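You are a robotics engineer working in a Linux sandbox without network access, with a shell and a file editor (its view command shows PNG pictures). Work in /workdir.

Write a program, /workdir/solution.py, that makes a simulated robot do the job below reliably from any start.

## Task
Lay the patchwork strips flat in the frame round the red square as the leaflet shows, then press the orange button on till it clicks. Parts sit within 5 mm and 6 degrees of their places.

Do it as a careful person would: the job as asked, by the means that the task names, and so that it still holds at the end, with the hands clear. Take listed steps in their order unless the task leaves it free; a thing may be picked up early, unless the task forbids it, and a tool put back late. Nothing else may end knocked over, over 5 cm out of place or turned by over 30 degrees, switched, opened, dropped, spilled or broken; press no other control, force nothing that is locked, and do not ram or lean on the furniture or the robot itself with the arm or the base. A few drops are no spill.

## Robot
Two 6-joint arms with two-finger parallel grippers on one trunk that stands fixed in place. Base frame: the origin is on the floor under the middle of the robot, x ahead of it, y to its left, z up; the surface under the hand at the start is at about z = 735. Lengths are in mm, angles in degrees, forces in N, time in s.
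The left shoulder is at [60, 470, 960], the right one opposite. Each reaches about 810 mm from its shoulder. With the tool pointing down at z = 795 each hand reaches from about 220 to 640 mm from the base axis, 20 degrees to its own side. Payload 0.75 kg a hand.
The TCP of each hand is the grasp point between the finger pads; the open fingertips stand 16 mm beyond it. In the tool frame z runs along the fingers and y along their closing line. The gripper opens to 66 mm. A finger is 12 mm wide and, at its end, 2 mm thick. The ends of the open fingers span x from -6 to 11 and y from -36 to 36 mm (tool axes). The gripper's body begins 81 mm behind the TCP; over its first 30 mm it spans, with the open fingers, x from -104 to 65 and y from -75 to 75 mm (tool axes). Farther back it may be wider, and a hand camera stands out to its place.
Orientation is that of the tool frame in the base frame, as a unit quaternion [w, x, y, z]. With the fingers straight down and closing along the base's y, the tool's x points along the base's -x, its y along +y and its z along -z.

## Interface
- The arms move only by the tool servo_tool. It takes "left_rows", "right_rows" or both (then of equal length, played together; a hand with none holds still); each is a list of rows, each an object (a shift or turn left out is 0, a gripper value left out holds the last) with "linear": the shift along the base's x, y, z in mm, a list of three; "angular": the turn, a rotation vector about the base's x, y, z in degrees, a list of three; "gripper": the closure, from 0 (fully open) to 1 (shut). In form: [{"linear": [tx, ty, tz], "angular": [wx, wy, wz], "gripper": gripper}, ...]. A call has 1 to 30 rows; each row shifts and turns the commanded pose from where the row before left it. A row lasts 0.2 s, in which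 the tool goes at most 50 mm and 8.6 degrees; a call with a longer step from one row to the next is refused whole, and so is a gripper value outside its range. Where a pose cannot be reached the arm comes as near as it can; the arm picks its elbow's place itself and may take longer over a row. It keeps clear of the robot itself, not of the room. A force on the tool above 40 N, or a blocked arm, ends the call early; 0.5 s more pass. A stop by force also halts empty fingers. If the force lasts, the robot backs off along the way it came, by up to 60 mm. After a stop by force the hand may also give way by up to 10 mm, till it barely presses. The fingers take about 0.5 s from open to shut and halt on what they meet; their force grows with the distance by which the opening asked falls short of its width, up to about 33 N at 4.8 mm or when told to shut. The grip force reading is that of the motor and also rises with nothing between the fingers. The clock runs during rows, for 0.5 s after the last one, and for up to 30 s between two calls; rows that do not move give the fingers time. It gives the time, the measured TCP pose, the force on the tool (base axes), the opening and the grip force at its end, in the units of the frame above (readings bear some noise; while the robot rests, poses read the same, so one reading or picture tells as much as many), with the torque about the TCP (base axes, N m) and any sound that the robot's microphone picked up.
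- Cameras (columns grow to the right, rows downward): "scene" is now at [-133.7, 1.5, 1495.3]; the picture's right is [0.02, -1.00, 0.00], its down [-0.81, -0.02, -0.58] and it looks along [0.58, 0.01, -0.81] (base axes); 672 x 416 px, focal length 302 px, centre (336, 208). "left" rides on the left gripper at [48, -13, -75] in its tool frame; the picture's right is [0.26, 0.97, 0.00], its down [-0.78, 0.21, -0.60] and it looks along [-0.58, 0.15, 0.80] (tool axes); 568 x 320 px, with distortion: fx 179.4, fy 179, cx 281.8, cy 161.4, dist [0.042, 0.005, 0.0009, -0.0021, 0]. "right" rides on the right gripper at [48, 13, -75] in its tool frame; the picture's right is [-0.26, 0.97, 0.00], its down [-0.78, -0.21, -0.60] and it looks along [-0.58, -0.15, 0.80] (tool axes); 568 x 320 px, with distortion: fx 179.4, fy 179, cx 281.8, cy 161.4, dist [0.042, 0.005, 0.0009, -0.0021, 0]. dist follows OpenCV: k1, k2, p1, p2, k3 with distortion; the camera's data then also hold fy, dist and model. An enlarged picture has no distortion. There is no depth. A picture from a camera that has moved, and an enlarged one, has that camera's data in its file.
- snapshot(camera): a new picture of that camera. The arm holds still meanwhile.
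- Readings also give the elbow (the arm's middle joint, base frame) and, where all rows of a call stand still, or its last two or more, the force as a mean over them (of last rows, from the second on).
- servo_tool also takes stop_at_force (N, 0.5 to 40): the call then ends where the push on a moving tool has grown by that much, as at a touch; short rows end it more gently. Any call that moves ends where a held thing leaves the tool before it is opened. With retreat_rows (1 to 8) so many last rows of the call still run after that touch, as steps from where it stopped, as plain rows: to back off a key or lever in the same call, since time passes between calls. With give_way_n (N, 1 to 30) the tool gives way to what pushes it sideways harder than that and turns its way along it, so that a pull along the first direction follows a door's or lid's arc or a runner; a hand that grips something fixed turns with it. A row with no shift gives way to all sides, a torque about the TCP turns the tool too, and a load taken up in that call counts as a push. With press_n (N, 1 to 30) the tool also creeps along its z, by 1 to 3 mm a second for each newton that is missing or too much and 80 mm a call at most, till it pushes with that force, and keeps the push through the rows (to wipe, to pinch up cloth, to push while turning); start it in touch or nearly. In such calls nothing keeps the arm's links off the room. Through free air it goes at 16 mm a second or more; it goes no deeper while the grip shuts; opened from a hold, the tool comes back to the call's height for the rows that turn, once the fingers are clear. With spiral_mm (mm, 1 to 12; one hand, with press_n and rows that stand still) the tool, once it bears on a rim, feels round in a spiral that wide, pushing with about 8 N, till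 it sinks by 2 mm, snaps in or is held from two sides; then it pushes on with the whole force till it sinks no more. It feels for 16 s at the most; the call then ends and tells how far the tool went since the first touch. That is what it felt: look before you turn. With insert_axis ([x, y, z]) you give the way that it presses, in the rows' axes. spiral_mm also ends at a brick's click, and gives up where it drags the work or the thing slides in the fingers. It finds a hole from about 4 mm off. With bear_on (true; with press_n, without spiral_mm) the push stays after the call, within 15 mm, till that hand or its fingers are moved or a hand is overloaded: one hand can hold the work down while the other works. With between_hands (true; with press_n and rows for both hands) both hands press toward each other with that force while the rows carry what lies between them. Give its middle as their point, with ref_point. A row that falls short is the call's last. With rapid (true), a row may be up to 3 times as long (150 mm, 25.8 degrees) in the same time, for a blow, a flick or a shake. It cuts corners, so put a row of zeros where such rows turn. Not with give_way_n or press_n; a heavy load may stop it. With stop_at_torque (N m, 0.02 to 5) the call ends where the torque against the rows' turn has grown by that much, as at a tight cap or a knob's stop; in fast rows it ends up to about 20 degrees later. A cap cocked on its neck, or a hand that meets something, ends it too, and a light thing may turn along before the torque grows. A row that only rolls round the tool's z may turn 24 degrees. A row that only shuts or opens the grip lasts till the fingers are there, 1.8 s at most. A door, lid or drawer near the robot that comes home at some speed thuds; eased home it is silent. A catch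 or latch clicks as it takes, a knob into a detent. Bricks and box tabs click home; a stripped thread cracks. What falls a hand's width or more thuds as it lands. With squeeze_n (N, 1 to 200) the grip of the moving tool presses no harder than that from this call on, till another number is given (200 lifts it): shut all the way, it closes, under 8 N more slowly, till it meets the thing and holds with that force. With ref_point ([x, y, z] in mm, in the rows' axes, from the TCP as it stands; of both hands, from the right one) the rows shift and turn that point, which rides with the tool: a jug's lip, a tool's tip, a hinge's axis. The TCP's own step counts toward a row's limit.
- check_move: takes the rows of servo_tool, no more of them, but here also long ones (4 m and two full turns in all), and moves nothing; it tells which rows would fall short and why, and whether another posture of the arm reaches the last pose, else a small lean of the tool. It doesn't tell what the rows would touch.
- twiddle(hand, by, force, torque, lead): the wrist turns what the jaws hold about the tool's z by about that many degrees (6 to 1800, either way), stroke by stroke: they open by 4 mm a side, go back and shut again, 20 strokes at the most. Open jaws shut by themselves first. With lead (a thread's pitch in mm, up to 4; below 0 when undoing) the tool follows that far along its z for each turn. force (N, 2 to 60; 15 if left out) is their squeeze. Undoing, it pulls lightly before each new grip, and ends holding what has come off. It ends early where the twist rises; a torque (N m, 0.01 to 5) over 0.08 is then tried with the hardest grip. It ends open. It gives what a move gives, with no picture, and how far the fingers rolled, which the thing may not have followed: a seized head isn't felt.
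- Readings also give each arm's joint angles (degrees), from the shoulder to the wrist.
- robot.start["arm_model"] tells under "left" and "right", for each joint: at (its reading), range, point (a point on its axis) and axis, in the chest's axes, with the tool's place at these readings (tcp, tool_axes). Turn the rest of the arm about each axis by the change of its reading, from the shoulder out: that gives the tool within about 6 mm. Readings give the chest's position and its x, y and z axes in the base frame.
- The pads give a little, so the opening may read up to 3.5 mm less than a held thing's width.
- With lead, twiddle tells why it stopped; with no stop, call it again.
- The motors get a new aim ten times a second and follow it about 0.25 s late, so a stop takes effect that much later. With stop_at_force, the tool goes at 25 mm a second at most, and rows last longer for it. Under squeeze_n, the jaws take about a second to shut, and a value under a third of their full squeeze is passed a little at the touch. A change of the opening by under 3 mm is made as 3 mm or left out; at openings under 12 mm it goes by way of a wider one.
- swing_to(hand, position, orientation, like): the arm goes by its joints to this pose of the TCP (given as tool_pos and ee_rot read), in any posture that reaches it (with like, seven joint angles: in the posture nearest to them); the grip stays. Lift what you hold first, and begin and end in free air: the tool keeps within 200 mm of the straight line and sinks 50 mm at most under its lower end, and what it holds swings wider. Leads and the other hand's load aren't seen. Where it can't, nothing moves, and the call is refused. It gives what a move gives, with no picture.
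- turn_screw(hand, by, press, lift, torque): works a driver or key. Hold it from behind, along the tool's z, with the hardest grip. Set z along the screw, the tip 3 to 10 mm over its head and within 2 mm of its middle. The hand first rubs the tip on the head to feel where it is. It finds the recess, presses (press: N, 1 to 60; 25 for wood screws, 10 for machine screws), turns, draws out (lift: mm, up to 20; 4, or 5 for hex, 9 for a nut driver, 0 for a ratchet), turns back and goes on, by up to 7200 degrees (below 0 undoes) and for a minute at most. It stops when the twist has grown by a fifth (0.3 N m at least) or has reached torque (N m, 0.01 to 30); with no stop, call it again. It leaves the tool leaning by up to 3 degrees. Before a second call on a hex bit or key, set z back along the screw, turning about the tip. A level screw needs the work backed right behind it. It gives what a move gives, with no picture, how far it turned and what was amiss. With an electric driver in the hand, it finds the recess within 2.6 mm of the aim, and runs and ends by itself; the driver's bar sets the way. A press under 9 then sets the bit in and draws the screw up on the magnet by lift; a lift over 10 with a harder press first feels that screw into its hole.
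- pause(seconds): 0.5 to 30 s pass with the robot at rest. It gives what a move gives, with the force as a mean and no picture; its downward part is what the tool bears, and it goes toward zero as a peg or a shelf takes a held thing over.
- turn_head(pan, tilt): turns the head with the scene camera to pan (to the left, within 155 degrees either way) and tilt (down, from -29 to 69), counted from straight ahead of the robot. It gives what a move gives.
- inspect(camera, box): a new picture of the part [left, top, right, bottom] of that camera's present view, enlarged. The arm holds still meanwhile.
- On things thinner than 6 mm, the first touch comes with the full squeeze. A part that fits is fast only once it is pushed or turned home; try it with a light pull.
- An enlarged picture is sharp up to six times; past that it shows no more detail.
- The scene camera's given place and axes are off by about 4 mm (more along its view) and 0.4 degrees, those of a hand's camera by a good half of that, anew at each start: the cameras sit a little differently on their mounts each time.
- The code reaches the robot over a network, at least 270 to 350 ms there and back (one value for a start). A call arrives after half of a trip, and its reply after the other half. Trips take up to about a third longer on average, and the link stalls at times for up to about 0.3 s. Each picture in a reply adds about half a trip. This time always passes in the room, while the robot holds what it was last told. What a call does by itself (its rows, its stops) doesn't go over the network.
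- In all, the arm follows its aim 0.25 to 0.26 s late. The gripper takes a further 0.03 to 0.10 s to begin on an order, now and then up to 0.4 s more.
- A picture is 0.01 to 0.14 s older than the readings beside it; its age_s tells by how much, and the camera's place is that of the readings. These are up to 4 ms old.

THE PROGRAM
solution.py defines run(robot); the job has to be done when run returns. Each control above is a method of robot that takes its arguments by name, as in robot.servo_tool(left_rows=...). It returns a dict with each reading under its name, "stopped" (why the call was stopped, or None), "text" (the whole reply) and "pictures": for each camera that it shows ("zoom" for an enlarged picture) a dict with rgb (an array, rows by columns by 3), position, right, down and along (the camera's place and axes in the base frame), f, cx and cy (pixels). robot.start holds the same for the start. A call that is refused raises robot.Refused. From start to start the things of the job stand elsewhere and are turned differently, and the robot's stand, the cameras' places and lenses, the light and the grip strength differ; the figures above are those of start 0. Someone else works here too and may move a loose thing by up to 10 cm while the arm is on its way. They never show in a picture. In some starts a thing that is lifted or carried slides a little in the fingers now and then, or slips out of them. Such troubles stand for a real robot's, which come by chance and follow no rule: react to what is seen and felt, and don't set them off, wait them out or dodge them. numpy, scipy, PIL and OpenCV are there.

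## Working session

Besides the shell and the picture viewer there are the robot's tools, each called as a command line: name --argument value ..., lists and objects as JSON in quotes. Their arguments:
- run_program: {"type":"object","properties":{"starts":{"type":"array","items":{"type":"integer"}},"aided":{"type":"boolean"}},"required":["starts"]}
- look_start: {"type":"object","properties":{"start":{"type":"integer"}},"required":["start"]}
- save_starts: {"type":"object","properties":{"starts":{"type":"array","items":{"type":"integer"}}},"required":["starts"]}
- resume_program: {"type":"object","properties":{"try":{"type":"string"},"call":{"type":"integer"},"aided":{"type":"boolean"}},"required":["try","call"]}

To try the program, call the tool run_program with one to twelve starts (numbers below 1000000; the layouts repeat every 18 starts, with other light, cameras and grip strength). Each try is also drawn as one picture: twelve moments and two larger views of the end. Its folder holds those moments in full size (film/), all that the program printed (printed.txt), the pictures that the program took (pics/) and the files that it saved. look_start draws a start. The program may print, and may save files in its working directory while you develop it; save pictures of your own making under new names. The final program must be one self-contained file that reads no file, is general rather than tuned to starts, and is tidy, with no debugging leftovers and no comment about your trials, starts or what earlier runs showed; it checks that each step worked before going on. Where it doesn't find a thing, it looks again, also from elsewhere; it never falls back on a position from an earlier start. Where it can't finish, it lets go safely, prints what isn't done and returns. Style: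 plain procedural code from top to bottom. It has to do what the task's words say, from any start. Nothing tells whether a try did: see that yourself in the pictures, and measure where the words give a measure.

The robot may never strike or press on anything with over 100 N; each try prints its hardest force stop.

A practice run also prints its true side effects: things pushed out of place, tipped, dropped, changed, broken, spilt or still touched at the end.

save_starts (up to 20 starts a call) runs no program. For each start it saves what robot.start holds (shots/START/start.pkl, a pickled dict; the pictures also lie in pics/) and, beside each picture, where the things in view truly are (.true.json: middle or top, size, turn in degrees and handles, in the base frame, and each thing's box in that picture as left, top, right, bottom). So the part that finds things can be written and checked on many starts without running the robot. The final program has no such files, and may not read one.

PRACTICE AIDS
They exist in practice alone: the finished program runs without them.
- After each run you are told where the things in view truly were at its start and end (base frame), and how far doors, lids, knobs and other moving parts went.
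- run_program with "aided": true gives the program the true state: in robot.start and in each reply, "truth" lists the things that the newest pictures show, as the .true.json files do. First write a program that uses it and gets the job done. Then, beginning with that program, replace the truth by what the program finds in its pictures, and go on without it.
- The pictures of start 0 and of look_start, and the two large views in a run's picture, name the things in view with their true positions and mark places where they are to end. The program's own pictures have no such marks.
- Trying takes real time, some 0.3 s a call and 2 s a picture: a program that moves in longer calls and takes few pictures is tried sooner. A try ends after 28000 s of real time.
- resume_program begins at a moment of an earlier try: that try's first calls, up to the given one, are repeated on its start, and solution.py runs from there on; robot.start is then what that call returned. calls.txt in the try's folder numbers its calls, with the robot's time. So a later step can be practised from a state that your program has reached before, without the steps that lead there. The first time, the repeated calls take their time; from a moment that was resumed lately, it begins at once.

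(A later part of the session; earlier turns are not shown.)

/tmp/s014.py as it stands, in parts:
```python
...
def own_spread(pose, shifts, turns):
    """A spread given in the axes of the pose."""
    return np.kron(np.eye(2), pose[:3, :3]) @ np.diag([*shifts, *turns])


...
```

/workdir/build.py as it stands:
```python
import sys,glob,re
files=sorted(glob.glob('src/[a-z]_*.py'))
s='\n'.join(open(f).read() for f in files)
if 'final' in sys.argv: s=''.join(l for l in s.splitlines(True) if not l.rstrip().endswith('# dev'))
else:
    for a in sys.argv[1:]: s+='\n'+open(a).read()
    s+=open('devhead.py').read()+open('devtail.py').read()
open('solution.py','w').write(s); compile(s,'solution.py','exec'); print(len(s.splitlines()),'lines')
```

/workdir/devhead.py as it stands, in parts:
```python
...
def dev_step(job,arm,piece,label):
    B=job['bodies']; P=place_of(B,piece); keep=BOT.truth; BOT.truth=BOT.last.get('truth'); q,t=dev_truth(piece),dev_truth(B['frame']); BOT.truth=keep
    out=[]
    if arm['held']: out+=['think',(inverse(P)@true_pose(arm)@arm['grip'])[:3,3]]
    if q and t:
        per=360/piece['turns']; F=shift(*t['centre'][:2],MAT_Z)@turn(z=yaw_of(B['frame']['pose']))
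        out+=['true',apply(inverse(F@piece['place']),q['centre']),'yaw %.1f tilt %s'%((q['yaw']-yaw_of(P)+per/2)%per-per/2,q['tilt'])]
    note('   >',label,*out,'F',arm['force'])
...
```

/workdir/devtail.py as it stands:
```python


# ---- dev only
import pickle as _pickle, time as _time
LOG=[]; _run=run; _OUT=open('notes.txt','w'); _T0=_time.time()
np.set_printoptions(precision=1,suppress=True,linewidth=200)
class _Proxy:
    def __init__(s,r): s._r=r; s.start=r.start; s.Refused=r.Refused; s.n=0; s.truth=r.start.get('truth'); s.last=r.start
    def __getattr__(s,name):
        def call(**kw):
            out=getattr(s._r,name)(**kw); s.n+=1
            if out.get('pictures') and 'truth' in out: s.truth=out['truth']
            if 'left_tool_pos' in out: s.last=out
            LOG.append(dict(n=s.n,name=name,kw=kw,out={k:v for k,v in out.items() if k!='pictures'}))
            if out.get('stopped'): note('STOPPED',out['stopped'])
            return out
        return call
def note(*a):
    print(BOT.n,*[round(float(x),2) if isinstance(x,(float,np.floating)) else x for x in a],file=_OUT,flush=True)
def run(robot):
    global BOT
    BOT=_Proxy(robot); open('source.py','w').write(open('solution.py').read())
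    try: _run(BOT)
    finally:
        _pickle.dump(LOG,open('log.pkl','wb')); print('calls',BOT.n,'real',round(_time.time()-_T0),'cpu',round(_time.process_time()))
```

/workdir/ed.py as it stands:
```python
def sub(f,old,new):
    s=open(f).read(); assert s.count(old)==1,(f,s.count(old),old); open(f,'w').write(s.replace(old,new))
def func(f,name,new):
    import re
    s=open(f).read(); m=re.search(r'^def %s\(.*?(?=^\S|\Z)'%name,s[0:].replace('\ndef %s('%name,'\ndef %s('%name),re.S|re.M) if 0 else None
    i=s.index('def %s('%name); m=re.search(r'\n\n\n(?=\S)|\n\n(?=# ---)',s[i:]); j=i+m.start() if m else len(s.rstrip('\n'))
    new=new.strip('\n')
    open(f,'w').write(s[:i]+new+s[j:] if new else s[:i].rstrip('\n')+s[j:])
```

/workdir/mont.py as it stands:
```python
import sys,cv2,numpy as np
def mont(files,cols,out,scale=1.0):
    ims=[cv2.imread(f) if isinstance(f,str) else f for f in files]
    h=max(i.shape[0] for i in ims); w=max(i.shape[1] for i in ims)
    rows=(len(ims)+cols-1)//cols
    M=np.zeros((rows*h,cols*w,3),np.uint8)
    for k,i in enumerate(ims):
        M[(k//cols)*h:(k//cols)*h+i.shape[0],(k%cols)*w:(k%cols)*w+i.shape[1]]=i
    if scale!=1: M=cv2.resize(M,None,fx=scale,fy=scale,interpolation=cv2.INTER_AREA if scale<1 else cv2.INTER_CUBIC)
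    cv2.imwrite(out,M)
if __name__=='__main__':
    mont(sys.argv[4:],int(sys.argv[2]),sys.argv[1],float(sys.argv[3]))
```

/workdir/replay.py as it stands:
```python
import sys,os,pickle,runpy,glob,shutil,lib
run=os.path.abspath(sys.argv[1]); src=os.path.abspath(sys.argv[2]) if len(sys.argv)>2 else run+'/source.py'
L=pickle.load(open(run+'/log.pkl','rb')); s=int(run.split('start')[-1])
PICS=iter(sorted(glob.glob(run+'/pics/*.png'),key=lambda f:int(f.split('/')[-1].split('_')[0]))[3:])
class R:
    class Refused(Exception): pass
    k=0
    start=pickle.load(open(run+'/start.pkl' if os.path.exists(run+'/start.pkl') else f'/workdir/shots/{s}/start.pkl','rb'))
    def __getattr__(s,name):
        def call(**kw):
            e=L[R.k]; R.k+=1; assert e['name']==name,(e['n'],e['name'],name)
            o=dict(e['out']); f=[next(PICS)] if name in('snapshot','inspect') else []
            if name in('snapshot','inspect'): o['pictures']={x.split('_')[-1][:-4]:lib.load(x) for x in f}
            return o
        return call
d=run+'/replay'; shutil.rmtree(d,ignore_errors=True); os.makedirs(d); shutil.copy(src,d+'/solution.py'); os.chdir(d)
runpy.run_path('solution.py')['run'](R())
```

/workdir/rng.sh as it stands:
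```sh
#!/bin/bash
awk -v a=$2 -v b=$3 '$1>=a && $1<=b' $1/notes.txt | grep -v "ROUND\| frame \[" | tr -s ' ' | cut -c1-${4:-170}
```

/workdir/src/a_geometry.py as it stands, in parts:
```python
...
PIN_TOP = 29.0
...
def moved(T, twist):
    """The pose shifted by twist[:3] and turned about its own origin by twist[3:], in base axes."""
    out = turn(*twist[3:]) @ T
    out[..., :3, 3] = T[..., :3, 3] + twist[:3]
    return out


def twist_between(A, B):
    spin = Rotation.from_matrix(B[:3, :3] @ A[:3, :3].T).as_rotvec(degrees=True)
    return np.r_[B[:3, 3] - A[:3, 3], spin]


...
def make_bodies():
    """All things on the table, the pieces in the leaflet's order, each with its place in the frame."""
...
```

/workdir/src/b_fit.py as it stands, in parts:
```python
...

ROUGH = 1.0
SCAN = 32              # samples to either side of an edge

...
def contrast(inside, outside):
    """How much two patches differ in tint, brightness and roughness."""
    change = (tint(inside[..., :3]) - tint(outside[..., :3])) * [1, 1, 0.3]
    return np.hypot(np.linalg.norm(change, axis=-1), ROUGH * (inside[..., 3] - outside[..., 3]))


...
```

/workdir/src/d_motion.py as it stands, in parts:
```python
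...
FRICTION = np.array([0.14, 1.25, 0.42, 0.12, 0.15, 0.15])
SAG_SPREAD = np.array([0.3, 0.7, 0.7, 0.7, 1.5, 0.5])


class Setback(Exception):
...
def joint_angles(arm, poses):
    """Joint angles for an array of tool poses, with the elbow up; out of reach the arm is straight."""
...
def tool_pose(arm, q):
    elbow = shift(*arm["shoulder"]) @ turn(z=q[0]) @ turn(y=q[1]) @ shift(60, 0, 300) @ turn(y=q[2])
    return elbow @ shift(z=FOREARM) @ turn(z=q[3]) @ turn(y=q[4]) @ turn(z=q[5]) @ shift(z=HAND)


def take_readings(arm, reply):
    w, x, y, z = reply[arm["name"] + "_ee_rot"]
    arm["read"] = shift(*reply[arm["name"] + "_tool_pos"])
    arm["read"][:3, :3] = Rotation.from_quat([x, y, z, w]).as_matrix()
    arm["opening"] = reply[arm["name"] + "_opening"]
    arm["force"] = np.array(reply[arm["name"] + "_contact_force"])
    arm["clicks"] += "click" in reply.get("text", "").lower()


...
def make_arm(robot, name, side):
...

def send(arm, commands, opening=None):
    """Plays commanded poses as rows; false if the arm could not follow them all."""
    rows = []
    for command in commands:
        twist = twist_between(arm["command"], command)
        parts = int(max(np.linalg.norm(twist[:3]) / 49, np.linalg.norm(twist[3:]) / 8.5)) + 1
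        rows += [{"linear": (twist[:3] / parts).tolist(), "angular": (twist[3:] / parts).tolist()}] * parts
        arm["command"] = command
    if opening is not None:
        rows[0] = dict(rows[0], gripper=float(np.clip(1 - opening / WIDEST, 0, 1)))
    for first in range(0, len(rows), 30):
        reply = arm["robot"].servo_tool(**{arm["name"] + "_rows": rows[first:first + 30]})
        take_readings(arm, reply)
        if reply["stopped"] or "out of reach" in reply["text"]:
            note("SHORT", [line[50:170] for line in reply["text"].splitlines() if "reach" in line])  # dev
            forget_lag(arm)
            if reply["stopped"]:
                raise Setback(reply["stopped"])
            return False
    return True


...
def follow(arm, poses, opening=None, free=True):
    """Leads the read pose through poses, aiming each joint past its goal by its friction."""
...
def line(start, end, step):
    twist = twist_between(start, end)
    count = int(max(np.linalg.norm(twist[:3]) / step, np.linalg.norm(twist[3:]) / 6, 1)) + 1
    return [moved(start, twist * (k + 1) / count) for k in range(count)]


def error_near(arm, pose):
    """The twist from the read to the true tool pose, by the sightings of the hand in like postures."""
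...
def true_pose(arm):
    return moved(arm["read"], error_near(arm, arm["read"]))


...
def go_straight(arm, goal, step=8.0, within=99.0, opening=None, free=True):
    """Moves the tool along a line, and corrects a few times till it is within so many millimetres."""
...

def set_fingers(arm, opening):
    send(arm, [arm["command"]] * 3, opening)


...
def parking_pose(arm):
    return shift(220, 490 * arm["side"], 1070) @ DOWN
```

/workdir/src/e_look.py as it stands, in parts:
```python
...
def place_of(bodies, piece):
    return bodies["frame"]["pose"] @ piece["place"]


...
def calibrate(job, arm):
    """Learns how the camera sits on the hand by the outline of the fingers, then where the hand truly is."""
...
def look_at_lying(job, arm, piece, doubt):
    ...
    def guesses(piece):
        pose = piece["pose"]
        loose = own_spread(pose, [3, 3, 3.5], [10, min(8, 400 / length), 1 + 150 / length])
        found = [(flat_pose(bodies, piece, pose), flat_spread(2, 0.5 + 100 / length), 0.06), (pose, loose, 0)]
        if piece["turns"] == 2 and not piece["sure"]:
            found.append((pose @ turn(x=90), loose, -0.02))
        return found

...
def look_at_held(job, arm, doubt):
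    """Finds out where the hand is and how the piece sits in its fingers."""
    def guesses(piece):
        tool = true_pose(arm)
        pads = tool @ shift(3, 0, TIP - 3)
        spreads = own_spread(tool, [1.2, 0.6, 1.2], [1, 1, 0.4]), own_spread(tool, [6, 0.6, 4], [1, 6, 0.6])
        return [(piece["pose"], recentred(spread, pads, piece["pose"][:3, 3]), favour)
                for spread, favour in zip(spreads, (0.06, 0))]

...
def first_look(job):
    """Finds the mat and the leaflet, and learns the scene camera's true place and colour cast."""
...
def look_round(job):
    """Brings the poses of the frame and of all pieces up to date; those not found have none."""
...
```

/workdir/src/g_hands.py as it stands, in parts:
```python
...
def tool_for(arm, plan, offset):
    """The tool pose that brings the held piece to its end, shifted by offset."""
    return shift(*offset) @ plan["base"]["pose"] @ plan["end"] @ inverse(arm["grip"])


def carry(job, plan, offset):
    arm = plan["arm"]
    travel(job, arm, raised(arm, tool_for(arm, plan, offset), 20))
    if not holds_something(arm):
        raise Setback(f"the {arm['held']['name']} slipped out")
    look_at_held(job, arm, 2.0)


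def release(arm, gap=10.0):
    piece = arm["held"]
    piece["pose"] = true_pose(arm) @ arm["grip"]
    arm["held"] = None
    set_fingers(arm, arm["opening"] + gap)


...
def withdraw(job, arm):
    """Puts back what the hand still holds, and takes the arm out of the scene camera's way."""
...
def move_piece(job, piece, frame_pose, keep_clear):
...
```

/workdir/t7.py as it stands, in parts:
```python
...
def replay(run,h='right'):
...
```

```bash
cd /workdir && cat runs/017_start0/notes.txt | tr -s ' ' | cut -c1-220
```

```text
1 miss [ -5.4 -4. -10.1 -0.6 0.6 0. ]
2 miss [ 1.2 -1. 2.1 0. 0. 0. ]
3 miss [-1.8 -1.4 -1.4 -0.2 0.2 0. ]
4 miss [ 1.4 1.9 0.8 0.2 -0.2 0. ]
5 miss [ 1.2 1.5 2.3 0.2 -0.1 0. ]
6 miss [0.2 0. 1. 0. 0. 0. ]
7 miss [ 0.4 0.2 -2. 0.1 0. 0. ]
8 miss [ 0.8 0.7 -0.4 0.2 -0.1 0. ]
9 miss [0.6 0.7 1.5 0. 0. 0. ]
10 miss [ 0.4 0.2 -1.6 0. 0.1 -0.1]
11 miss [ 1.1 1.2 1.5 0.3 -0.3 -0.1]
12 miss [ 1.4 1.5 3.4 0.5 -0.5 0.1]
13 miss [ 2.3 2.5 7.5 0.8 -0.6 0. ]
13 q0 [46.4 57.4 53.2 0.1 68.4 46.3] [452.3 -57.5 765.5]
14 [0, 1, 0, 0, 0, 0] lag [-0.03 1.03 -0.07 0.09 0.12 -0.06] tau [-0.34 -3.09 -1.99 -0.05 -0.33 -0.06] F [2.3 1.4 4.9] moved [0.1 0.1 0. ]
15 [0, 3, 0, 0, 0, 0] lag [-0.03 3.21 -0.52 0.1 0.71 -0.18] tau [ -0.33 -11.27 -7.45 0.25 -1.82 -0.11] F [ 6.5 5.7 16.8] moved [ 0.3 0.3 -0.4]
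16 [0, 5, 0, 0, 0, 0] lag [ 0.11 5.17 -0.54 -0.25 0.78 -0.02] tau [ -0.83 -13.39 -4.88 0.21 1.4 -0.07] F [-5.5 -8.1 26.1] moved [ 0.5 0.1 -0.9]
17 STOPPED stopped in row 3 (right hand): the force on the tool passed its limit at 40 N (the readings are from after the stop); the commanded pose is now the measured one
17 SHORT []
```

```bash
cd /workdir && python3 - <<'E'
from ed import *
f='src/d_motion.py'
sub(f,'''    arm["clicks"] += "click" in reply.get("text", "").lower()''','''    arm["clicks"] += any(sound in str(reply.get("heard")) for sound in ("click", "snap"))''')
sub(f,'''SAG_SPREAD = np.array([0.3, 0.7, 0.7, 0.7, 1.5, 0.5])
''','''SAG_SPREAD = np.array([0.3, 0.7, 0.7, 0.7, 1.5, 0.5])
SHOULDER_GIVE = np.array([0, 1 / 2950, 0, 0, 0, 0])    # degrees per N mm
''')
sub(f,'''def send(arm, commands, opening=None):''','''def send(arm, commands, opening=None, may_stop=False):''')
sub(f,'''            if reply["stopped"]:
                raise''','''            if reply["stopped"] and not may_stop:
                raise''')
func(f,'press','')
sub(f,'''def set_fingers(''','''def bear_down(arm, goal, force):
    """Keeps the tool above the goal and leans on it, gradually, with about so many newtons.

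    Nearly all of the arm's give is in its shoulder; with only that joint aimed too low, the tool does not skid.
    """
    target = moved(goal, -error_near(arm, arm["read"]))
    target[2, 3] = arm["read"][2, 3] - 1
    now, aim = joint_angles(arm, np.array([arm["read"], target]))
    aim += arm["friction"] * np.clip((aim - now) / 0.08, -1, 1) * (SHOULDER_GIVE == 0)
    lean = SHOULDER_GIVE * np.linalg.norm((target[:3, 3] - arm["shoulder"])[:2])
    pushes = np.minimum(np.arange(0, force + 8, 2), force)
    send(arm, [tool_pose(arm, aim + push * lean) for push in pushes] + [target], may_stop=True)


def set_fingers(''')
f='src/b_fit.py'
sub(f,'ROUGH = 1.0\n','')
sub(f,'ROUGH * (inside[..., 3] - outside[..., 3])','inside[..., 3] - outside[..., 3]')
f='src/e_look.py'
sub(f,'''0.5 + 100 / length), 0.06)''','''0.5 + 100 / length), 0.19)''')
sub(f,'''own_spread(tool, [1.2, 0.6, 1.2], [1, 1, 0.4]), own_spread(tool, [6, 0.6, 4], [1, 6, 0.6])''','''own_spread(tool, [1.2, 0.6, 0.8], [1, 1, 0.8]), own_spread(tool, [6, 0.6, 2.5], [1, 6, 0.8])''')
sub(f,'''zip(spreads, (0.06, 0))''','''zip(spreads, (0.14, 0))''')
E
cat > exp/e10.py <<'E'
def peck(job,arm,piece,plan,spot,clear,force):
    go_straight(arm, tool_for(arm, plan, spot + (clear + 3) * Z), within=1.5); dev_step(job,arm,piece,"over %s"%spot[:2])
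    go_straight(arm, tool_for(arm, plan, spot + (clear - 2) * Z), step=2, free=False); dev_step(job,arm,piece,"     on")
    bear_down(arm, tool_for(arm, plan, spot), force); dev_step(job,arm,piece,"   bear")
    return twist_between(tool_for(arm, plan, 0 * Z), true_pose(arm))[:3]
def fit_on_pin(job,piece,plan):
    arm=plan["arm"]
    clear = PIN_TOP - piece["place"][2, 3] + piece["size"][2] / 2
    carry(job, plan, 0 * Z)
    r=2.5 if piece["ring"]==0 else 3.5
    for x,y in ((r,0),(-r,0),(0,r),(0,-r),(0,0),(0,0)):
        go_straight(arm, tool_for(arm, plan, (clear + 6) * Z), within=2.5)
        look_at_held(job, arm, 0.7)
        off=peck(job,arm,piece,plan,np.array([x,y,0.]),clear,10)
    if piece["ring"]==0:
        for k in range(8):
            if off[2]<clear-4: break
            off=peck(job,arm,piece,plan,1.7*np.array([np.cos(k*2.4),np.sin(k*2.4),0.]),clear,10)
        for h in (10,5,0):
            go_straight(arm, tool_for(arm, plan, [*off[:2],h]), step=2, free=False); dev_step(job,arm,piece,"h%d"%h)
    else:
        for f in (12,16,20,24,28):
            if arm["clicks"]: break
            bear_down(arm,true_pose(arm),f); dev_step(job,arm,piece,"press %d clicks %d"%(f,arm["clicks"]))
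    release(arm); dev_step(job,arm,piece,"free"); piece["pose"] = place_of(job["bodies"], piece)
def run(robot):
    arms=[make_arm(robot,"left",1),make_arm(robot,"right",-1)]
    job={"robot":robot,"bodies":make_bodies(),"arms":arms}; B=job["bodies"]
    for arm in arms: follow(arm,line(arm["read"],parking_pose(arm),40))
    first_look(job); look_round(job)
    for arm in arms: calibrate(job,arm); withdraw(job,arm)
    for n in ("red square","orange button"):
        for k in range(3):
            if B[n]["laid"] or B[n]["pose"] is None: break
            try: move_piece(job,B[n],B["frame"]["pose"],[])
            except Setback as e: print(e)
            for arm in arms: withdraw(job,arm)
            look_round(job)
E
python3 build.py exp/e10.py
```

```text
1787 lines
```

run_program --starts '[5]' --aided true

```text
start 5: the program ran to its end; ended at 407 s after 203 calls; force stops 0; side effects: none; picture: runs/018_start5/film.png
truly, at the start (base frame, mm): patchwork frame middle [461.0, -52.0, 755.0], turned -89.0 degrees; red centre square middle [295.0, -114.0, 749.0], turned -77.0 degrees; yellow patchwork strip middle [286.0, -11.0, 749.0], turned -130.0 degrees; pink patchwork strip middle [358.0, -212.0, 749.0], turned 156.0 degrees; teal patchwork strip middle [506.0, 347.0, 749.0], turned 177.0 degrees; blue patchwork strip middle [557.0, 139.0, 749.0], turned -87.0 degrees; cream patchwork strip middle [327.0, -375.0, 749.0], turned 125.0 degrees; yellow patchwork strip middle [304.0, 355.0, 749.0], turned -155.0 degrees; green patchwork strip middle [351.0, -512.0, 746.0], turned 171.0 degrees; purple patchwork strip middle [466.0, -262.0, 749.0], turned -87.0 degrees; pink patchwork strip middle [300.0, 156.0, 749.0], turned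 -89.0 degrees; white patchwork strip middle [280.0, -221.0, 749.0], turned -70.0 degrees; blue patchwork strip middle [559.0, 283.0, 749.0], turned -89.0 degrees; teal patchwork strip middle [494.0, 178.0, 749.0], turned -89.0 degrees; yellow patchwork strip middle [420.0, -372.0, 749.0], turned 85.0 degrees; cream patchwork strip middle [417.0, 369.0, 749.0], turned 98.0 degrees
truly, at the end (base frame, mm): patchwork frame middle [459.0, -52.0, 755.0], turned -89.0 degrees; red centre square middle [459.0, -52.0, 756.0], turned 90.0 degrees; yellow patchwork strip middle [286.0, -12.0, 749.0], turned -130.0 degrees; pink patchwork strip middle [358.0, -212.0, 749.0], turned 156.0 degrees; teal patchwork strip middle [506.0, 347.0, 749.0], turned 177.0 degrees; blue patchwork strip middle [557.0, 139.0, 749.0], turned -87.0 degrees; cream patchwork strip middle [327.0, -375.0, 749.0], turned 125.0 degrees; yellow patchwork strip middle [304.0, 355.0, 749.0], turned -155.0 degrees; green patchwork strip middle [351.0, -512.0, 746.0], turned 171.0 degrees; purple patchwork strip middle [466.0, -262.0, 749.0], turned -87.0 degrees; pink patchwork strip middle [300.0, 156.0, 749.0], turned -89.0 degrees; white patchwork strip middle [280.0, -221.0, 749.0], turned -70.0 degrees; blue patchwork strip middle [559.0, 283.0, 749.0], turned -89.0 degrees; teal patchwork strip middle [494.0, 178.0, 749.0], turned -89.0 degrees; yellow patchwork strip middle [420.0, -372.0, 749.0], turned 85.0 degrees; cream patchwork strip middle [417.0, 369.0, 749.0], turned 98.0 degrees
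calls 203 real 312 cpu 31
```

```bash
cd /workdir && ./rng.sh runs/018_start5 33 400 150 | grep -v "miss\|travel"
```

```text
34 PLAN red square right frame cost -0.03 direct -0.03 grip [4.6 0. 7. ] slant 0 roll 0 [462.2 -51.9]
37 look [ 4.1 -1.9 0.9 -1.9 -0.2 0.1] marks 0.78/167 fing 0.57/12 piece 0.94/20 0.86/19 g 0 [0.9, 0.95] [-0.2 0.6 0. 0. 0. 0.6] ERR [-2.2 1.2 0. ] yaw
40 look [ 0.5 -0.3 -0.3 0.2 0.1 0.1] marks 0.75/117 fing 0.31/12 piece 0.94/20 0.65/22 g 0 [0.79, 0.93] [-0.1 -0.3 0. 0. 0. -0.4] ERR [-2.2 0.9 0. ] y
46 shut 38.4 depth 10.79
50 look [ 4.3 -2.9 -2.9 -0.4 0.6 0.5] marks 0.67/86 fing 0.00/0 piece 0.96/12 0.00/0 g 0 [0.96, 0.96] [ 0. 0. 0.1 -0.1 0. -0.1] ERR [-0.9 0.6 -0.8] ya
55 look [ 1.2 -0.8 -1. 0. -0. -0.2] marks 0.69/90 fing 0.58/4 piece 0.97/12 0.00/0 g 0 [0.97, 0.98] [ 0.1 0. 0.1 -0.1 0.1 -0.1] ERR [-0.7 -0.1 -0.7] y
57 > over [2.5 0. ] think [ 2.8 -0.5 26.3] true [ 2. -0. 27.] yaw -0.1 tilt 1 F [-6.2 -8.5 -1.1]
58 > on think [ 4.2 3.4 22. ] true [ 4. 3. 23.] yaw -0.1 tilt 1 F [ 7.1 7.5 -2.5]
59 > bear think [ 2.5 0.3 22.2] true [ 2. -0. 23.] yaw -0.1 tilt 0 F [-6.9 -6. -0.8]
62 look [ 0.1 -0.3 0.1 0. 0.1 0.1] marks 0.69/86 fing 0.71/4 piece 0.99/12 0.00/0 g 0 [0.99, 0.98] [-0. 0. 0. -0. 0. -0.] ERR [ 0.7 -0.2 -0.6] yaw 0.1
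67 > over [-2.5 0. ] think [ 0.4 2.6 29.8] true [ 0. 3. 31.] yaw -0.1 tilt 1 F [6. 7.3 1.2]
68 > on think [-2.4 -2.4 20.4] true [-3. -2. 21.] yaw -0.1 tilt 1 F [ 4.2 3.3 -2.8]
69 > bear think [-1.7 -1.4 18.8] true [-1. -1. 20.] yaw -0.1 tilt 1 F [ 4.2 3.8 -1.1]
72 look [ 0.2 -0.2 -0.1 0. -0. 0. ] marks 0.67/88 fing 0.74/4 piece 0.99/12 0.00/0 g 0 [0.99, 0.98] [ 0. 0. 0. -0. 0. -0.] ERR [-0.2 0.1 -0.9] yaw 0.2
75 > over [0. 2.5] think [-0.3 2.1 24.2] true [ 0. 3. 25.] yaw -0.1 tilt 1 F [ 5.9 6.2 -0.7]
76 > on think [ 0.6 3. 21. ] true [ 1. 4. 22.] yaw -0.1 tilt 1 F [11. 13.1 2.1]
77 > bear think [ 0. 2.8 21. ] true [ 0. 4. 22.] yaw -0.1 tilt 1 F [ 8.4 11.4 2.7]
80 look [-0.2 0.4 -0.1 -0. 0. -0.1] marks 0.68/83 fing 0.67/5 piece 1.00/12 0.00/0 g 0 [1.0, 0.99] [-0. 0. 0. -0. -0. -0.] ERR [-0.1 -0.2 -0.9] yaw -0
84 > over [ 0. -2.5] think [ 0.7 -1.7 26.1] true [ 1. -1. 27.] yaw -0.1 tilt 1 F [-7.3 -7.7 -1.5]
85 > on think [-0.2 -3. 20.8] true [-0. -2. 22.] yaw -0.1 tilt 1 F [-3.5 -2.4 1.1]
86 > bear think [ 0.4 -1.3 19.1] true [ 1. -1. 20.] yaw -0.1 tilt 1 F [ 1.2 0.3 -2.6]
91 look [-0.1 -0.1 -0.1 0.1 -0.1 -0. ] marks 0.69/92 fing 0.67/5 piece 1.00/12 0.00/0 g 0 [1.0, 0.98] [ 0. 0. 0. -0. 0. 0.] ERR [ 0.2 -0.1 -0.9] yaw -
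94 > over [0. 0.] think [ 0.4 -1.1 23.6] true [-0. -1. 24.] yaw 0.9 tilt 0 F [ 8.4 9.5 -1.4]
95 > on think [-0.5 -1.8 19.4] true [-0. -1. 20.] yaw -0.1 tilt 0 F [-5.5 -7.2 -1.3]
96 > bear think [ 1.2 0.2 21. ] true [ 2. 1. 22.] yaw -0.1 tilt 1 F [ 1. 1.5 -0.7]
99 look [ 0.2 -0.3 0.1 -0. 0. 0. ] marks 0.67/91 fing 0.72/5 piece 1.00/12 0.00/0 g 0 [1.0, 0.98] [ 0. 0. 0. 0. -0. 0.] ERR [ 0.4 -0.3 -0.8] yaw -0.8 
103 > over [0. 0.] think [-0.1 -0.1 26.7] true [ 0. 1. 28.] yaw -0.1 tilt 0 F [-7.2 -9.6 -0.3]
104 > on think [ 0.3 -1. 17. ] true [ 1. -0. 18.] yaw -0.1 tilt 1 F [ 3.3 3.6 -0.4]
105 > bear think [ 1.4 1.3 18.7] true [ 1. 1. 19.] yaw -0.1 tilt 1 F [ 8.1 10.7 4.5]
106 > over [1.7 0. ] think [ 2.2 -0.6 25.1] true [ 1. -1. 26.] yaw 0.9 tilt 1 F [ 3. 3.4 -1. ]
107 > on think [-0.6 -0.8 18.5] true [-1. -1. 19.] yaw -0.1 tilt 1 F [-5.3 -7.1 -1.4]
108 > bear think [ 0.3 -0.4 12.5] true [-1. -1. 13.] yaw -0.1 tilt 0 F [10.7 13.2 -1.9]
109 > h10 think [-0.8 -1.3 7.6] true [-0. -1. 9.] yaw -0.1 tilt 1 F [-0.7 -0.9 -1.6]
110 > h5 think [-0.6 -0.7 5.6] true [-0. -0. 7.] yaw -0.1 tilt 1 F [ 7. 9.4 -0.9]
111 > h0 think [-0.7 -0.8 -0.3] true [-0. -0. 1.] yaw -0.1 tilt 1 F [ 7.5 8.5 -1.5]
112 > free true [-0. -0. 0.] yaw -0.1 tilt 0 F [ 3.5 2.9 -2.8]
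116 look [-0.2 0.6 0.1 -0.2 -0.1 -0.1] marks 0.70/93 fing 0.51/15 piece 0.86/20 0.00/0 g 0 [0.86, 0.97] [ 0.1 -0.6 0. 0. 0. -0.3] ERR [ 0. -0.4 0. ] y
116 AFTER red square True [-0.5 0.2 0. 0. ]
121 PLAN orange button left frame cost 0.4 direct 0.4 grip [ 8.8 0. 28. ] slant 0 roll 0 [461.2 -52.7]
124 look [-0.6 1.4 -1.1 -1.8 -0.1 0.3] marks 0.74/87 fing 0.60/27 piece 0.90/16 0.96/18 g 0 [0.94, 0.96] [-0.1 -0. 0. 0. 0. 0.1] 
127 look [ 0.3 0.1 -0.1 0. 0.1 -0.1] marks 0.70/78 fing 0.60/27 piece 0.84/16 0.95/18 g 0 [0.9, 0.96] [ 0. -0. 0. 0. 0. 0.] 
129 shut 23.5 depth 12.07
134 look [-1.5 -2. 0.6 1.5 -0.9 0.1] marks 0.68/109 fing 0.00/0 piece 0.73/10 0.00/0 g 0 [0.73, 0.84] [-0.2 0.3 -0.1 -0. -0. -0. ] 
139 look [-0.7 0.1 -0.4 -0.1 -0.3 0.1] marks 0.72/102 fing 0.00/0 piece 0.73/10 0.00/0 g 0 [0.73, 0.85] [-0.1 0.2 -0.1 0. 0. -0. ] 
143 > over [3.5 0. ] think [ 4.8 -1.2 10. ] F [ 8.1 -12.1 -2. ]
144 > on think [ 3.8 -0.9 7.2] F [-3.7 5.4 -0.1]
145 > bear think [ 4. -1.2 4.9] F [ 8.4 -11.5 -2.1]
151 look [ 0.2 -0.2 0.5 0. -0.1 -0.1] marks 0.70/105 fing 0.00/0 piece 0.90/10 0.00/0 g 0 [0.9, 0.91] [-0.4 0.1 -0.2 0. 0. 0. ] 
153 > over [-3.5 0. ] think [-3.1 1. 9.3] F [ 6.3 -7.9 -1.7]
154 > on think [-3.3 -0.4 7.7] F [-8.2 11.7 1.1]
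155 > bear think [-2.8 3. 2.6] F [-4. 5.7 -2.5]
160 look [-0.1 0.1 -0.2 0. 0. -0. ] marks 0.72/102 fing 0.00/0 piece 0.74/10 0.00/0 g 0 [0.74, 0.81] [ 0.2 -0.1 0.1 0. 0. -0. ] 
161 > over [0. 3.5] think [-0.2 4.2 8.9] F [ 0.8 -1.4 -1.1]
162 > on think [-0.7 1.9 7.4] F [ 1.4 -2.2 0.8]
163 > bear think [-1.5 3.9 4.6] F [ 2.6 -1.3 -0.8]
167 look [-0. 0.1 0.1 -0.1 0. 0.1] marks 0.73/102 fing 0.00/0 piece 0.81/10 0.00/0 g 0 [0.81, 0.81] [ 0.2 -0. 0.1 0. 0. -0. ] 
168 > over [ 0. -3.5] think [-0.2 -3. 8.2] F [-4.3 6.9 -0.7]
169 > on think [ 0.6 -5.4 7.4] F [-7.6 11.5 0.5]
170 > bear think [ 0.8 -3.6 4.9] F [ 7.3 -11. -1.2]
173 look [ 0.1 0.1 -0.2 -0. -0. -0. ] marks 0.70/105 fing 0.00/0 piece 0.84/10 0.00/0 g 0 [0.84, 0.85] [ 0. 0. 0. 0. 0. -0.] 
175 > over [0. 0.] think [ 0.5 -1.4 9. ] F [-7. 11.2 -0.8]
176 > on think [0.1 0.6 5.3] F [-7.1 10.4 -0.9]
177 > bear think [ 1.7 -2.2 8.9] F [-9.3 13.4 1.2]
180 look [-0.2 0.1 -0.1 -0. 0. -0. ] marks 0.75/96 fing 0.00/0 piece 0.83/10 0.00/0 g 0 [0.83, 0.88] [-0. 0. 0. 0. 0. 0.] 
185 > over [0. 0.] think [ 0.4 -1. 10.5] F [ 2.8 -3.1 -1.1]
186 > on think [-0.6 -0.1 6.2] F [-2.7 6. 0.1]
187 > bear think [-0.1 -1. 4.5] F [ 8.9 -12.9 -0.7]
188 > press 12 clicks 0 think [-0.5 -2.5 4.7] F [-3.1 5.1 -0.4]
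189 > press 16 clicks 0 think [-0.2 -4.3 4.5] F [ 5.5 -10.1 -0.7]
190 > press 20 clicks 0 think [-0.4 -4. 4. ] F [-3.1 2.4 -2. ]
191 > press 24 clicks 0 think [ 0.8 -5.8 1.7] F [ 6.7 -10.5 -2. ]
192 > press 28 clicks 0 think [ 1.2 -6.1 0.8] F [ 0.9 -0.3 -1.7]
193 > free F [ 7.3 -11.2 -0.7]
197 look [-0.1 -0.1 0.3 0.1 -0.2 -0. ] marks 0.70/122 fing 0.00/0 piece 0.78/16 0.29/4 g 0 [0.68, 0.78] [-0.6 -7.1 0. 0. 0. -0. ] 
197 AFTER orange button True [-7.1 -0.6 0.6 0. ]
```

```bash
cd /workdir && python3 mont.py /tmp/o.png 1 1 runs/018_start5/look0127.jpg runs/018_start5/look0139.jpg runs/018_start5/look0197.jpg
```

```text
(no output)
```

View /tmp/o.png

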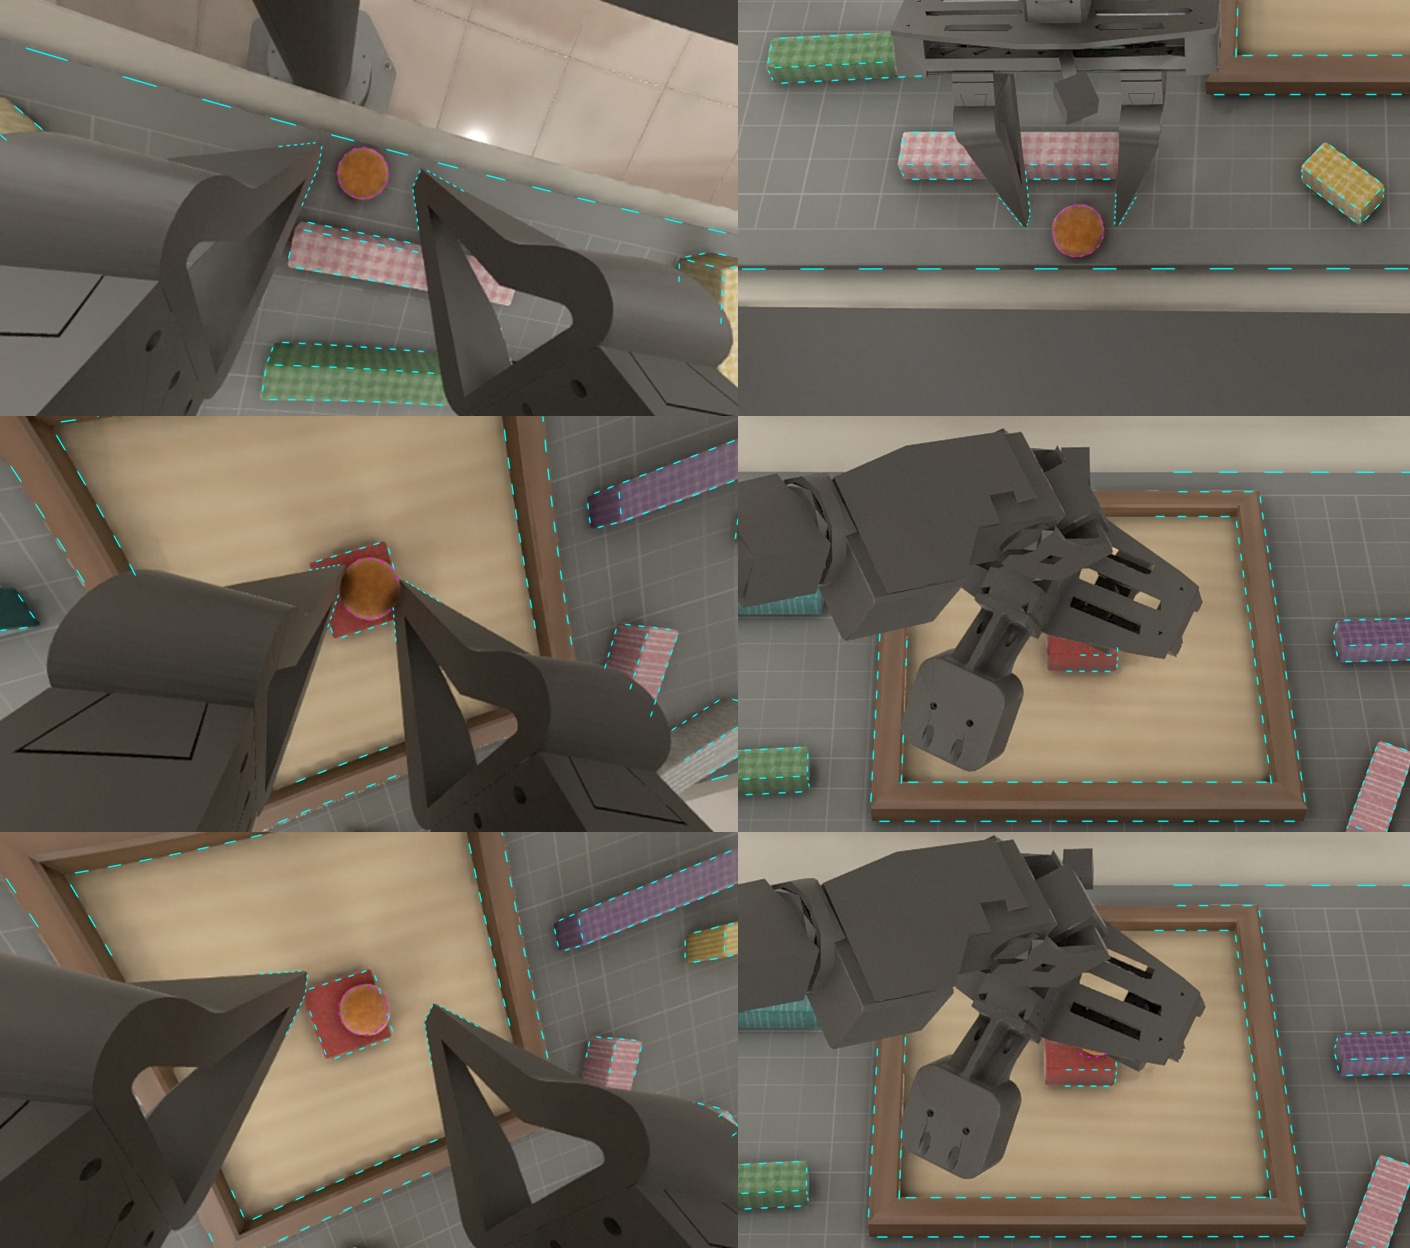

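```bash
cd /workdir && cat > t17.py <<'E'
import sys,os,pickle,runpy,glob,shutil,lib,numpy as np
run=os.path.abspath(sys.argv[1]); s=open(run+'/source.py').read()
s=s.replace("# ---- dev only","""
_follow=follow
def follow(arm,poses,opening=None,free=True):
    q0,q1=joint_angles(arm,np.array([arm['read'],poses[-1]])); fr=arm['friction']; _follow(arm,poses,opening,free); q2=joint_angles(arm,arm['read'])
    np.set_printoptions(precision=2,formatter={'float':lambda x:'%5.2f'%x})
    if abs(q1-q0).max()<9: print(BOT.n,arm['name'][0],'F' if free else 'c','want',(q1-q0)[[0,1,2,4]],'over',(q2-q1)[[0,1,2,4]],'fric',fr[[0,1,2,4]],'sag',(q1-joint_angles(arm,arm['command']))[[0,1,2,4]],file=open('/tmp/j.txt','a'))
# ---- dev only""")
open('/tmp/src.py','w').write(s)
os.system('rm -f /tmp/j.txt; python3 replay.py %s /tmp/src.py'%run)
E
python3 t17.py runs/018_start5; awk '$1>=51 && $1<=111' /tmp/j.txt
```

```text
calls 203 real 27 cpu 36
51 r F want [ 0.47 -4.15  8.62 -8.69] over [-0.07  1.96 -3.11  3.01] fric [ 0.13  0.62  0.40  0.17] sag [ 0.04 -1.08  1.84 -2.22]
52 r F want [ 0.07 -1.96  3.11 -3.01] over [-0.04  0.79 -1.74  0.98] fric [ 0.14  1.17  0.76  0.30] sag [ 0.00 -0.36  0.88 -0.59]
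53 r F want [ 0.04 -0.79  1.74 -0.98] over [-0.07  0.21 -0.87  0.50] fric [ 0.14  1.27  0.84  0.30] sag [-0.00 -0.09  0.41 -0.26]
56 r F want [-0.09  0.31  0.26 -0.51] over [-0.01 -0.24 -0.21  0.29] fric [ 0.14  1.28  0.84  0.30] sag [ 0.00  0.11  0.09 -0.14]
57 r F want [ 0.01  0.24  0.21 -0.29] over [ 0.00 -0.29  0.33 -0.20] fric [ 0.14  1.34  0.84  0.30] sag [-0.00  0.15 -0.17  0.09]
58 r c want [-0.00  0.74 -0.20 -0.38] over [ 0.05  0.32 -1.02  0.24] fric [ 0.14  1.40  0.84  0.30] sag [ 0.00  0.00  0.00  0.00]
60 r F want [ 0.27 -0.76  0.31  0.72] over [-0.10  0.21 -0.33  0.13] fric [ 0.14  1.40  0.84  0.30] sag [ 0.07 -0.13  0.15 -0.06]
63 r F want [ 0.25 -0.32  1.12 -0.88] over [ 0.12 -0.20  0.14 -0.10] fric [ 0.14  1.40  0.84  0.29] sag [-0.06  0.10 -0.08  0.05]
64 r F want [-0.12  0.20 -0.14  0.10] over [-0.05 -0.29 -0.03  0.04] fric [ 0.14  1.40  0.84  0.28] sag [ 0.02  0.14  0.01 -0.02]
65 r F want [ 0.05  0.29  0.03 -0.04] over [-0.05 -0.20 -0.04  0.22] fric [ 0.13  1.47  0.83  0.28] sag [ 0.00  0.10  0.00 -0.00]
66 r F want [ 0.05  0.20  0.04 -0.22] over [-0.04  0.16  0.23 -0.08] fric [ 0.13  1.51  0.83  0.28] sag [ 0.00 -0.09  0.00  0.05]
67 r F want [ 0.04 -0.16 -0.23  0.08] over [-0.06  0.01 -0.94  0.33] fric [ 0.13  1.48  0.83  0.28] sag [-0.00 -0.01  0.53 -0.16]
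68 r c want [ 0.06  0.44  1.06 -0.91] over [ 0.01 -0.57  1.13 -0.72] fric [ 0.13  1.48  0.78  0.25] sag [ 0.00  0.00 -0.00  0.00]
70 r F want [-0.12 -0.25 -1.44  1.79] over [ 0.07  0.16 -0.37  0.11] fric [ 0.13  1.48  0.78  0.25] sag [-0.05 -0.07  0.18 -0.06]
73 r F want [ 0.07  0.39 -0.13 -0.29] over [-0.03  0.42 -0.13  0.04] fric [ 0.14  1.49  0.77  0.25] sag [ 0.00 -0.22  0.06 -0.02]
74 r F want [ 0.03 -0.42  0.13 -0.04] over [ 0.01 -0.24  0.67 -0.17] fric [ 0.14  1.45  0.77  0.25] sag [ 0.00  0.10 -0.30  0.00]
75 r F want [-0.01  0.24 -0.67  0.17] over [ 0.04 -0.08  0.34 -0.30] fric [ 0.14  1.42  0.70  0.25] sag [ 0.00  0.03 -0.14  0.16]
76 r c want [-0.04  0.53 -0.22 -0.27] over [ 0.03 -0.37  0.60 -0.79] fric [ 0.14  1.43  0.72  0.26] sag [ 0.00  0.00 -0.00  0.00]
78 r F want [-0.17 -0.96  0.44  0.72] over [ 0.04  0.07  0.19  0.09] fric [ 0.14  1.43  0.72  0.26] sag [-0.03 -0.03 -0.08 -0.05]
81 r F want [-0.29 -0.21  0.67 -0.81] over [-0.02 -0.13  0.58 -0.32] fric [ 0.14  1.43  0.70  0.26] sag [ 0.01  0.06 -0.25  0.16]
82 r F want [ 0.02  0.13 -0.58  0.32] over [ 0.01 -0.03 -0.18  0.03] fric [ 0.14  1.43  0.68  0.25] sag [-0.00  0.01  0.08 -0.01]
83 r F want [-0.01  0.03  0.18 -0.03] over [ 0.01 -0.05  0.30  0.04] fric [ 0.14  1.43  0.67  0.24] sag [ 0.00 -0.00 -0.13  0.00]
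84 r F want [-0.01  0.05 -0.30 -0.04] over [-0.02 -0.02 -0.15 -0.03] fric [ 0.14  1.43  0.65  0.24] sag [-0.00  0.00  0.07  0.00]
85 r c want [ 0.02  0.48  0.28 -0.55] over [-0.03 -0.23  0.29 -0.12] fric [ 0.14  1.43  0.65  0.24] sag [ 0.00  0.00  0.00  0.00]
87 r F want [ 0.13 -0.61 -0.64  1.29] over [ 0.35 -0.05 -0.33  0.14] fric [ 0.14  1.43  0.65  0.24] sag [-0.23  0.03  0.14 -0.08]
88 r F want [-0.35  0.05  0.33 -0.14] over [-0.07 -0.03  0.63 -0.08] fric [ 0.12  1.43  0.64  0.24] sag [ 0.03  0.00 -0.28  0.04]
89 r F want [ 0.07  0.03 -0.63  0.08] over [-0.11 -0.04 -0.34  0.22] fric [ 0.12  1.43  0.60  0.24] sag [ 0.00  0.00  0.14 -0.00]
92 r F want [ 0.07  0.47  0.10 -0.36] over [-0.17  0.04 -1.38  0.92] fric [ 0.12  1.43  0.59  0.24] sag [ 0.00 -0.03  0.60 -0.50]
93 r F want [ 0.17 -0.04  1.38 -0.92] over [-0.13 -0.02  0.33 -0.61] fric [ 0.12  1.42  0.65  0.26] sag [ 0.08 -0.00 -0.18  0.38]
94 r F want [ 0.13  0.02 -0.33  0.61] over [-0.10  0.06  0.15 -0.14] fric [ 0.12  1.42  0.64  0.25] sag [ 0.06 -0.00 -0.07  0.07]
95 r c want [ 0.10  0.39 -0.03 -0.44] over [-0.07 -0.10  0.30  0.08] fric [ 0.12  1.42  0.64  0.25] sag [-0.00  0.00  0.00 -0.00]
97 r F want [ 0.01 -0.68 -0.13  1.00] over [-0.03  0.10 -0.41 -0.00] fric [ 0.12  1.42  0.64  0.25] sag [ 0.00 -0.06  0.18  0.00]
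100 r F want [ 0.01  0.18  0.49 -0.50] over [-0.11 -0.23 -0.03  0.64] fric [ 0.12  1.43  0.63  0.25] sag [ 0.00  0.11  0.01 -0.30]
101 r F want [ 0.11  0.23  0.03 -0.64] over [-0.07  0.09  0.55 -0.41] fric [ 0.12  1.45  0.64  0.28] sag [ 0.05 -0.05  0.00  0.23]
102 r F want [ 0.07 -0.09 -0.55  0.41] over [-0.11 -0.29  0.74 -0.45] fric [ 0.13  1.44  0.64  0.27] sag [ 0.00  0.13 -0.39  0.21]
103 r F want [ 0.11  0.29 -0.74  0.45] over [-0.11 -0.23  0.07  0.09] fric [ 0.13  1.42  0.66  0.28] sag [ 0.08  0.10 -0.04 -0.05]
104 r c want [ 0.11  0.69  0.05 -0.66] over [-0.05  0.23  0.17 -0.31] fric [ 0.13  1.44  0.66  0.28] sag [-0.00  0.00  0.00  0.00]
106 r F want [-0.11 -0.43 -0.50  1.33] over [-0.05  0.01 -0.03  0.08] fric [ 0.13  1.44  0.66  0.28] sag [ 0.04 -0.01  0.01 -0.04]
107 r c want [ 0.05  0.45  0.16 -0.65] over [ 0.17 -0.25  0.82 -0.45] fric [ 0.13  1.44  0.66  0.28] sag [ 0.00  0.00 -0.00  0.00]
109 r c want [ 0.02  0.07  0.42 -0.71] over [ 0.13 -0.16  0.87 -0.75] fric [ 0.13  1.44  0.66  0.28] sag [ 0.00  0.00  0.00 -0.00]
110 r c want [-0.13  0.65 -0.80  0.20] over [ 0.10 -0.33  0.56 -0.29] fric [ 0.13  1.44  0.66  0.28] sag [ 0.00  0.00 -0.00  0.00]
111 r c want [-0.10  0.82 -0.51 -0.24] over [ 0.08 -0.45  1.02 -0.89] fric [ 0.13  1.44  0.66  0.28] sag [-0.00 -0.00  0.00  0.00]
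```

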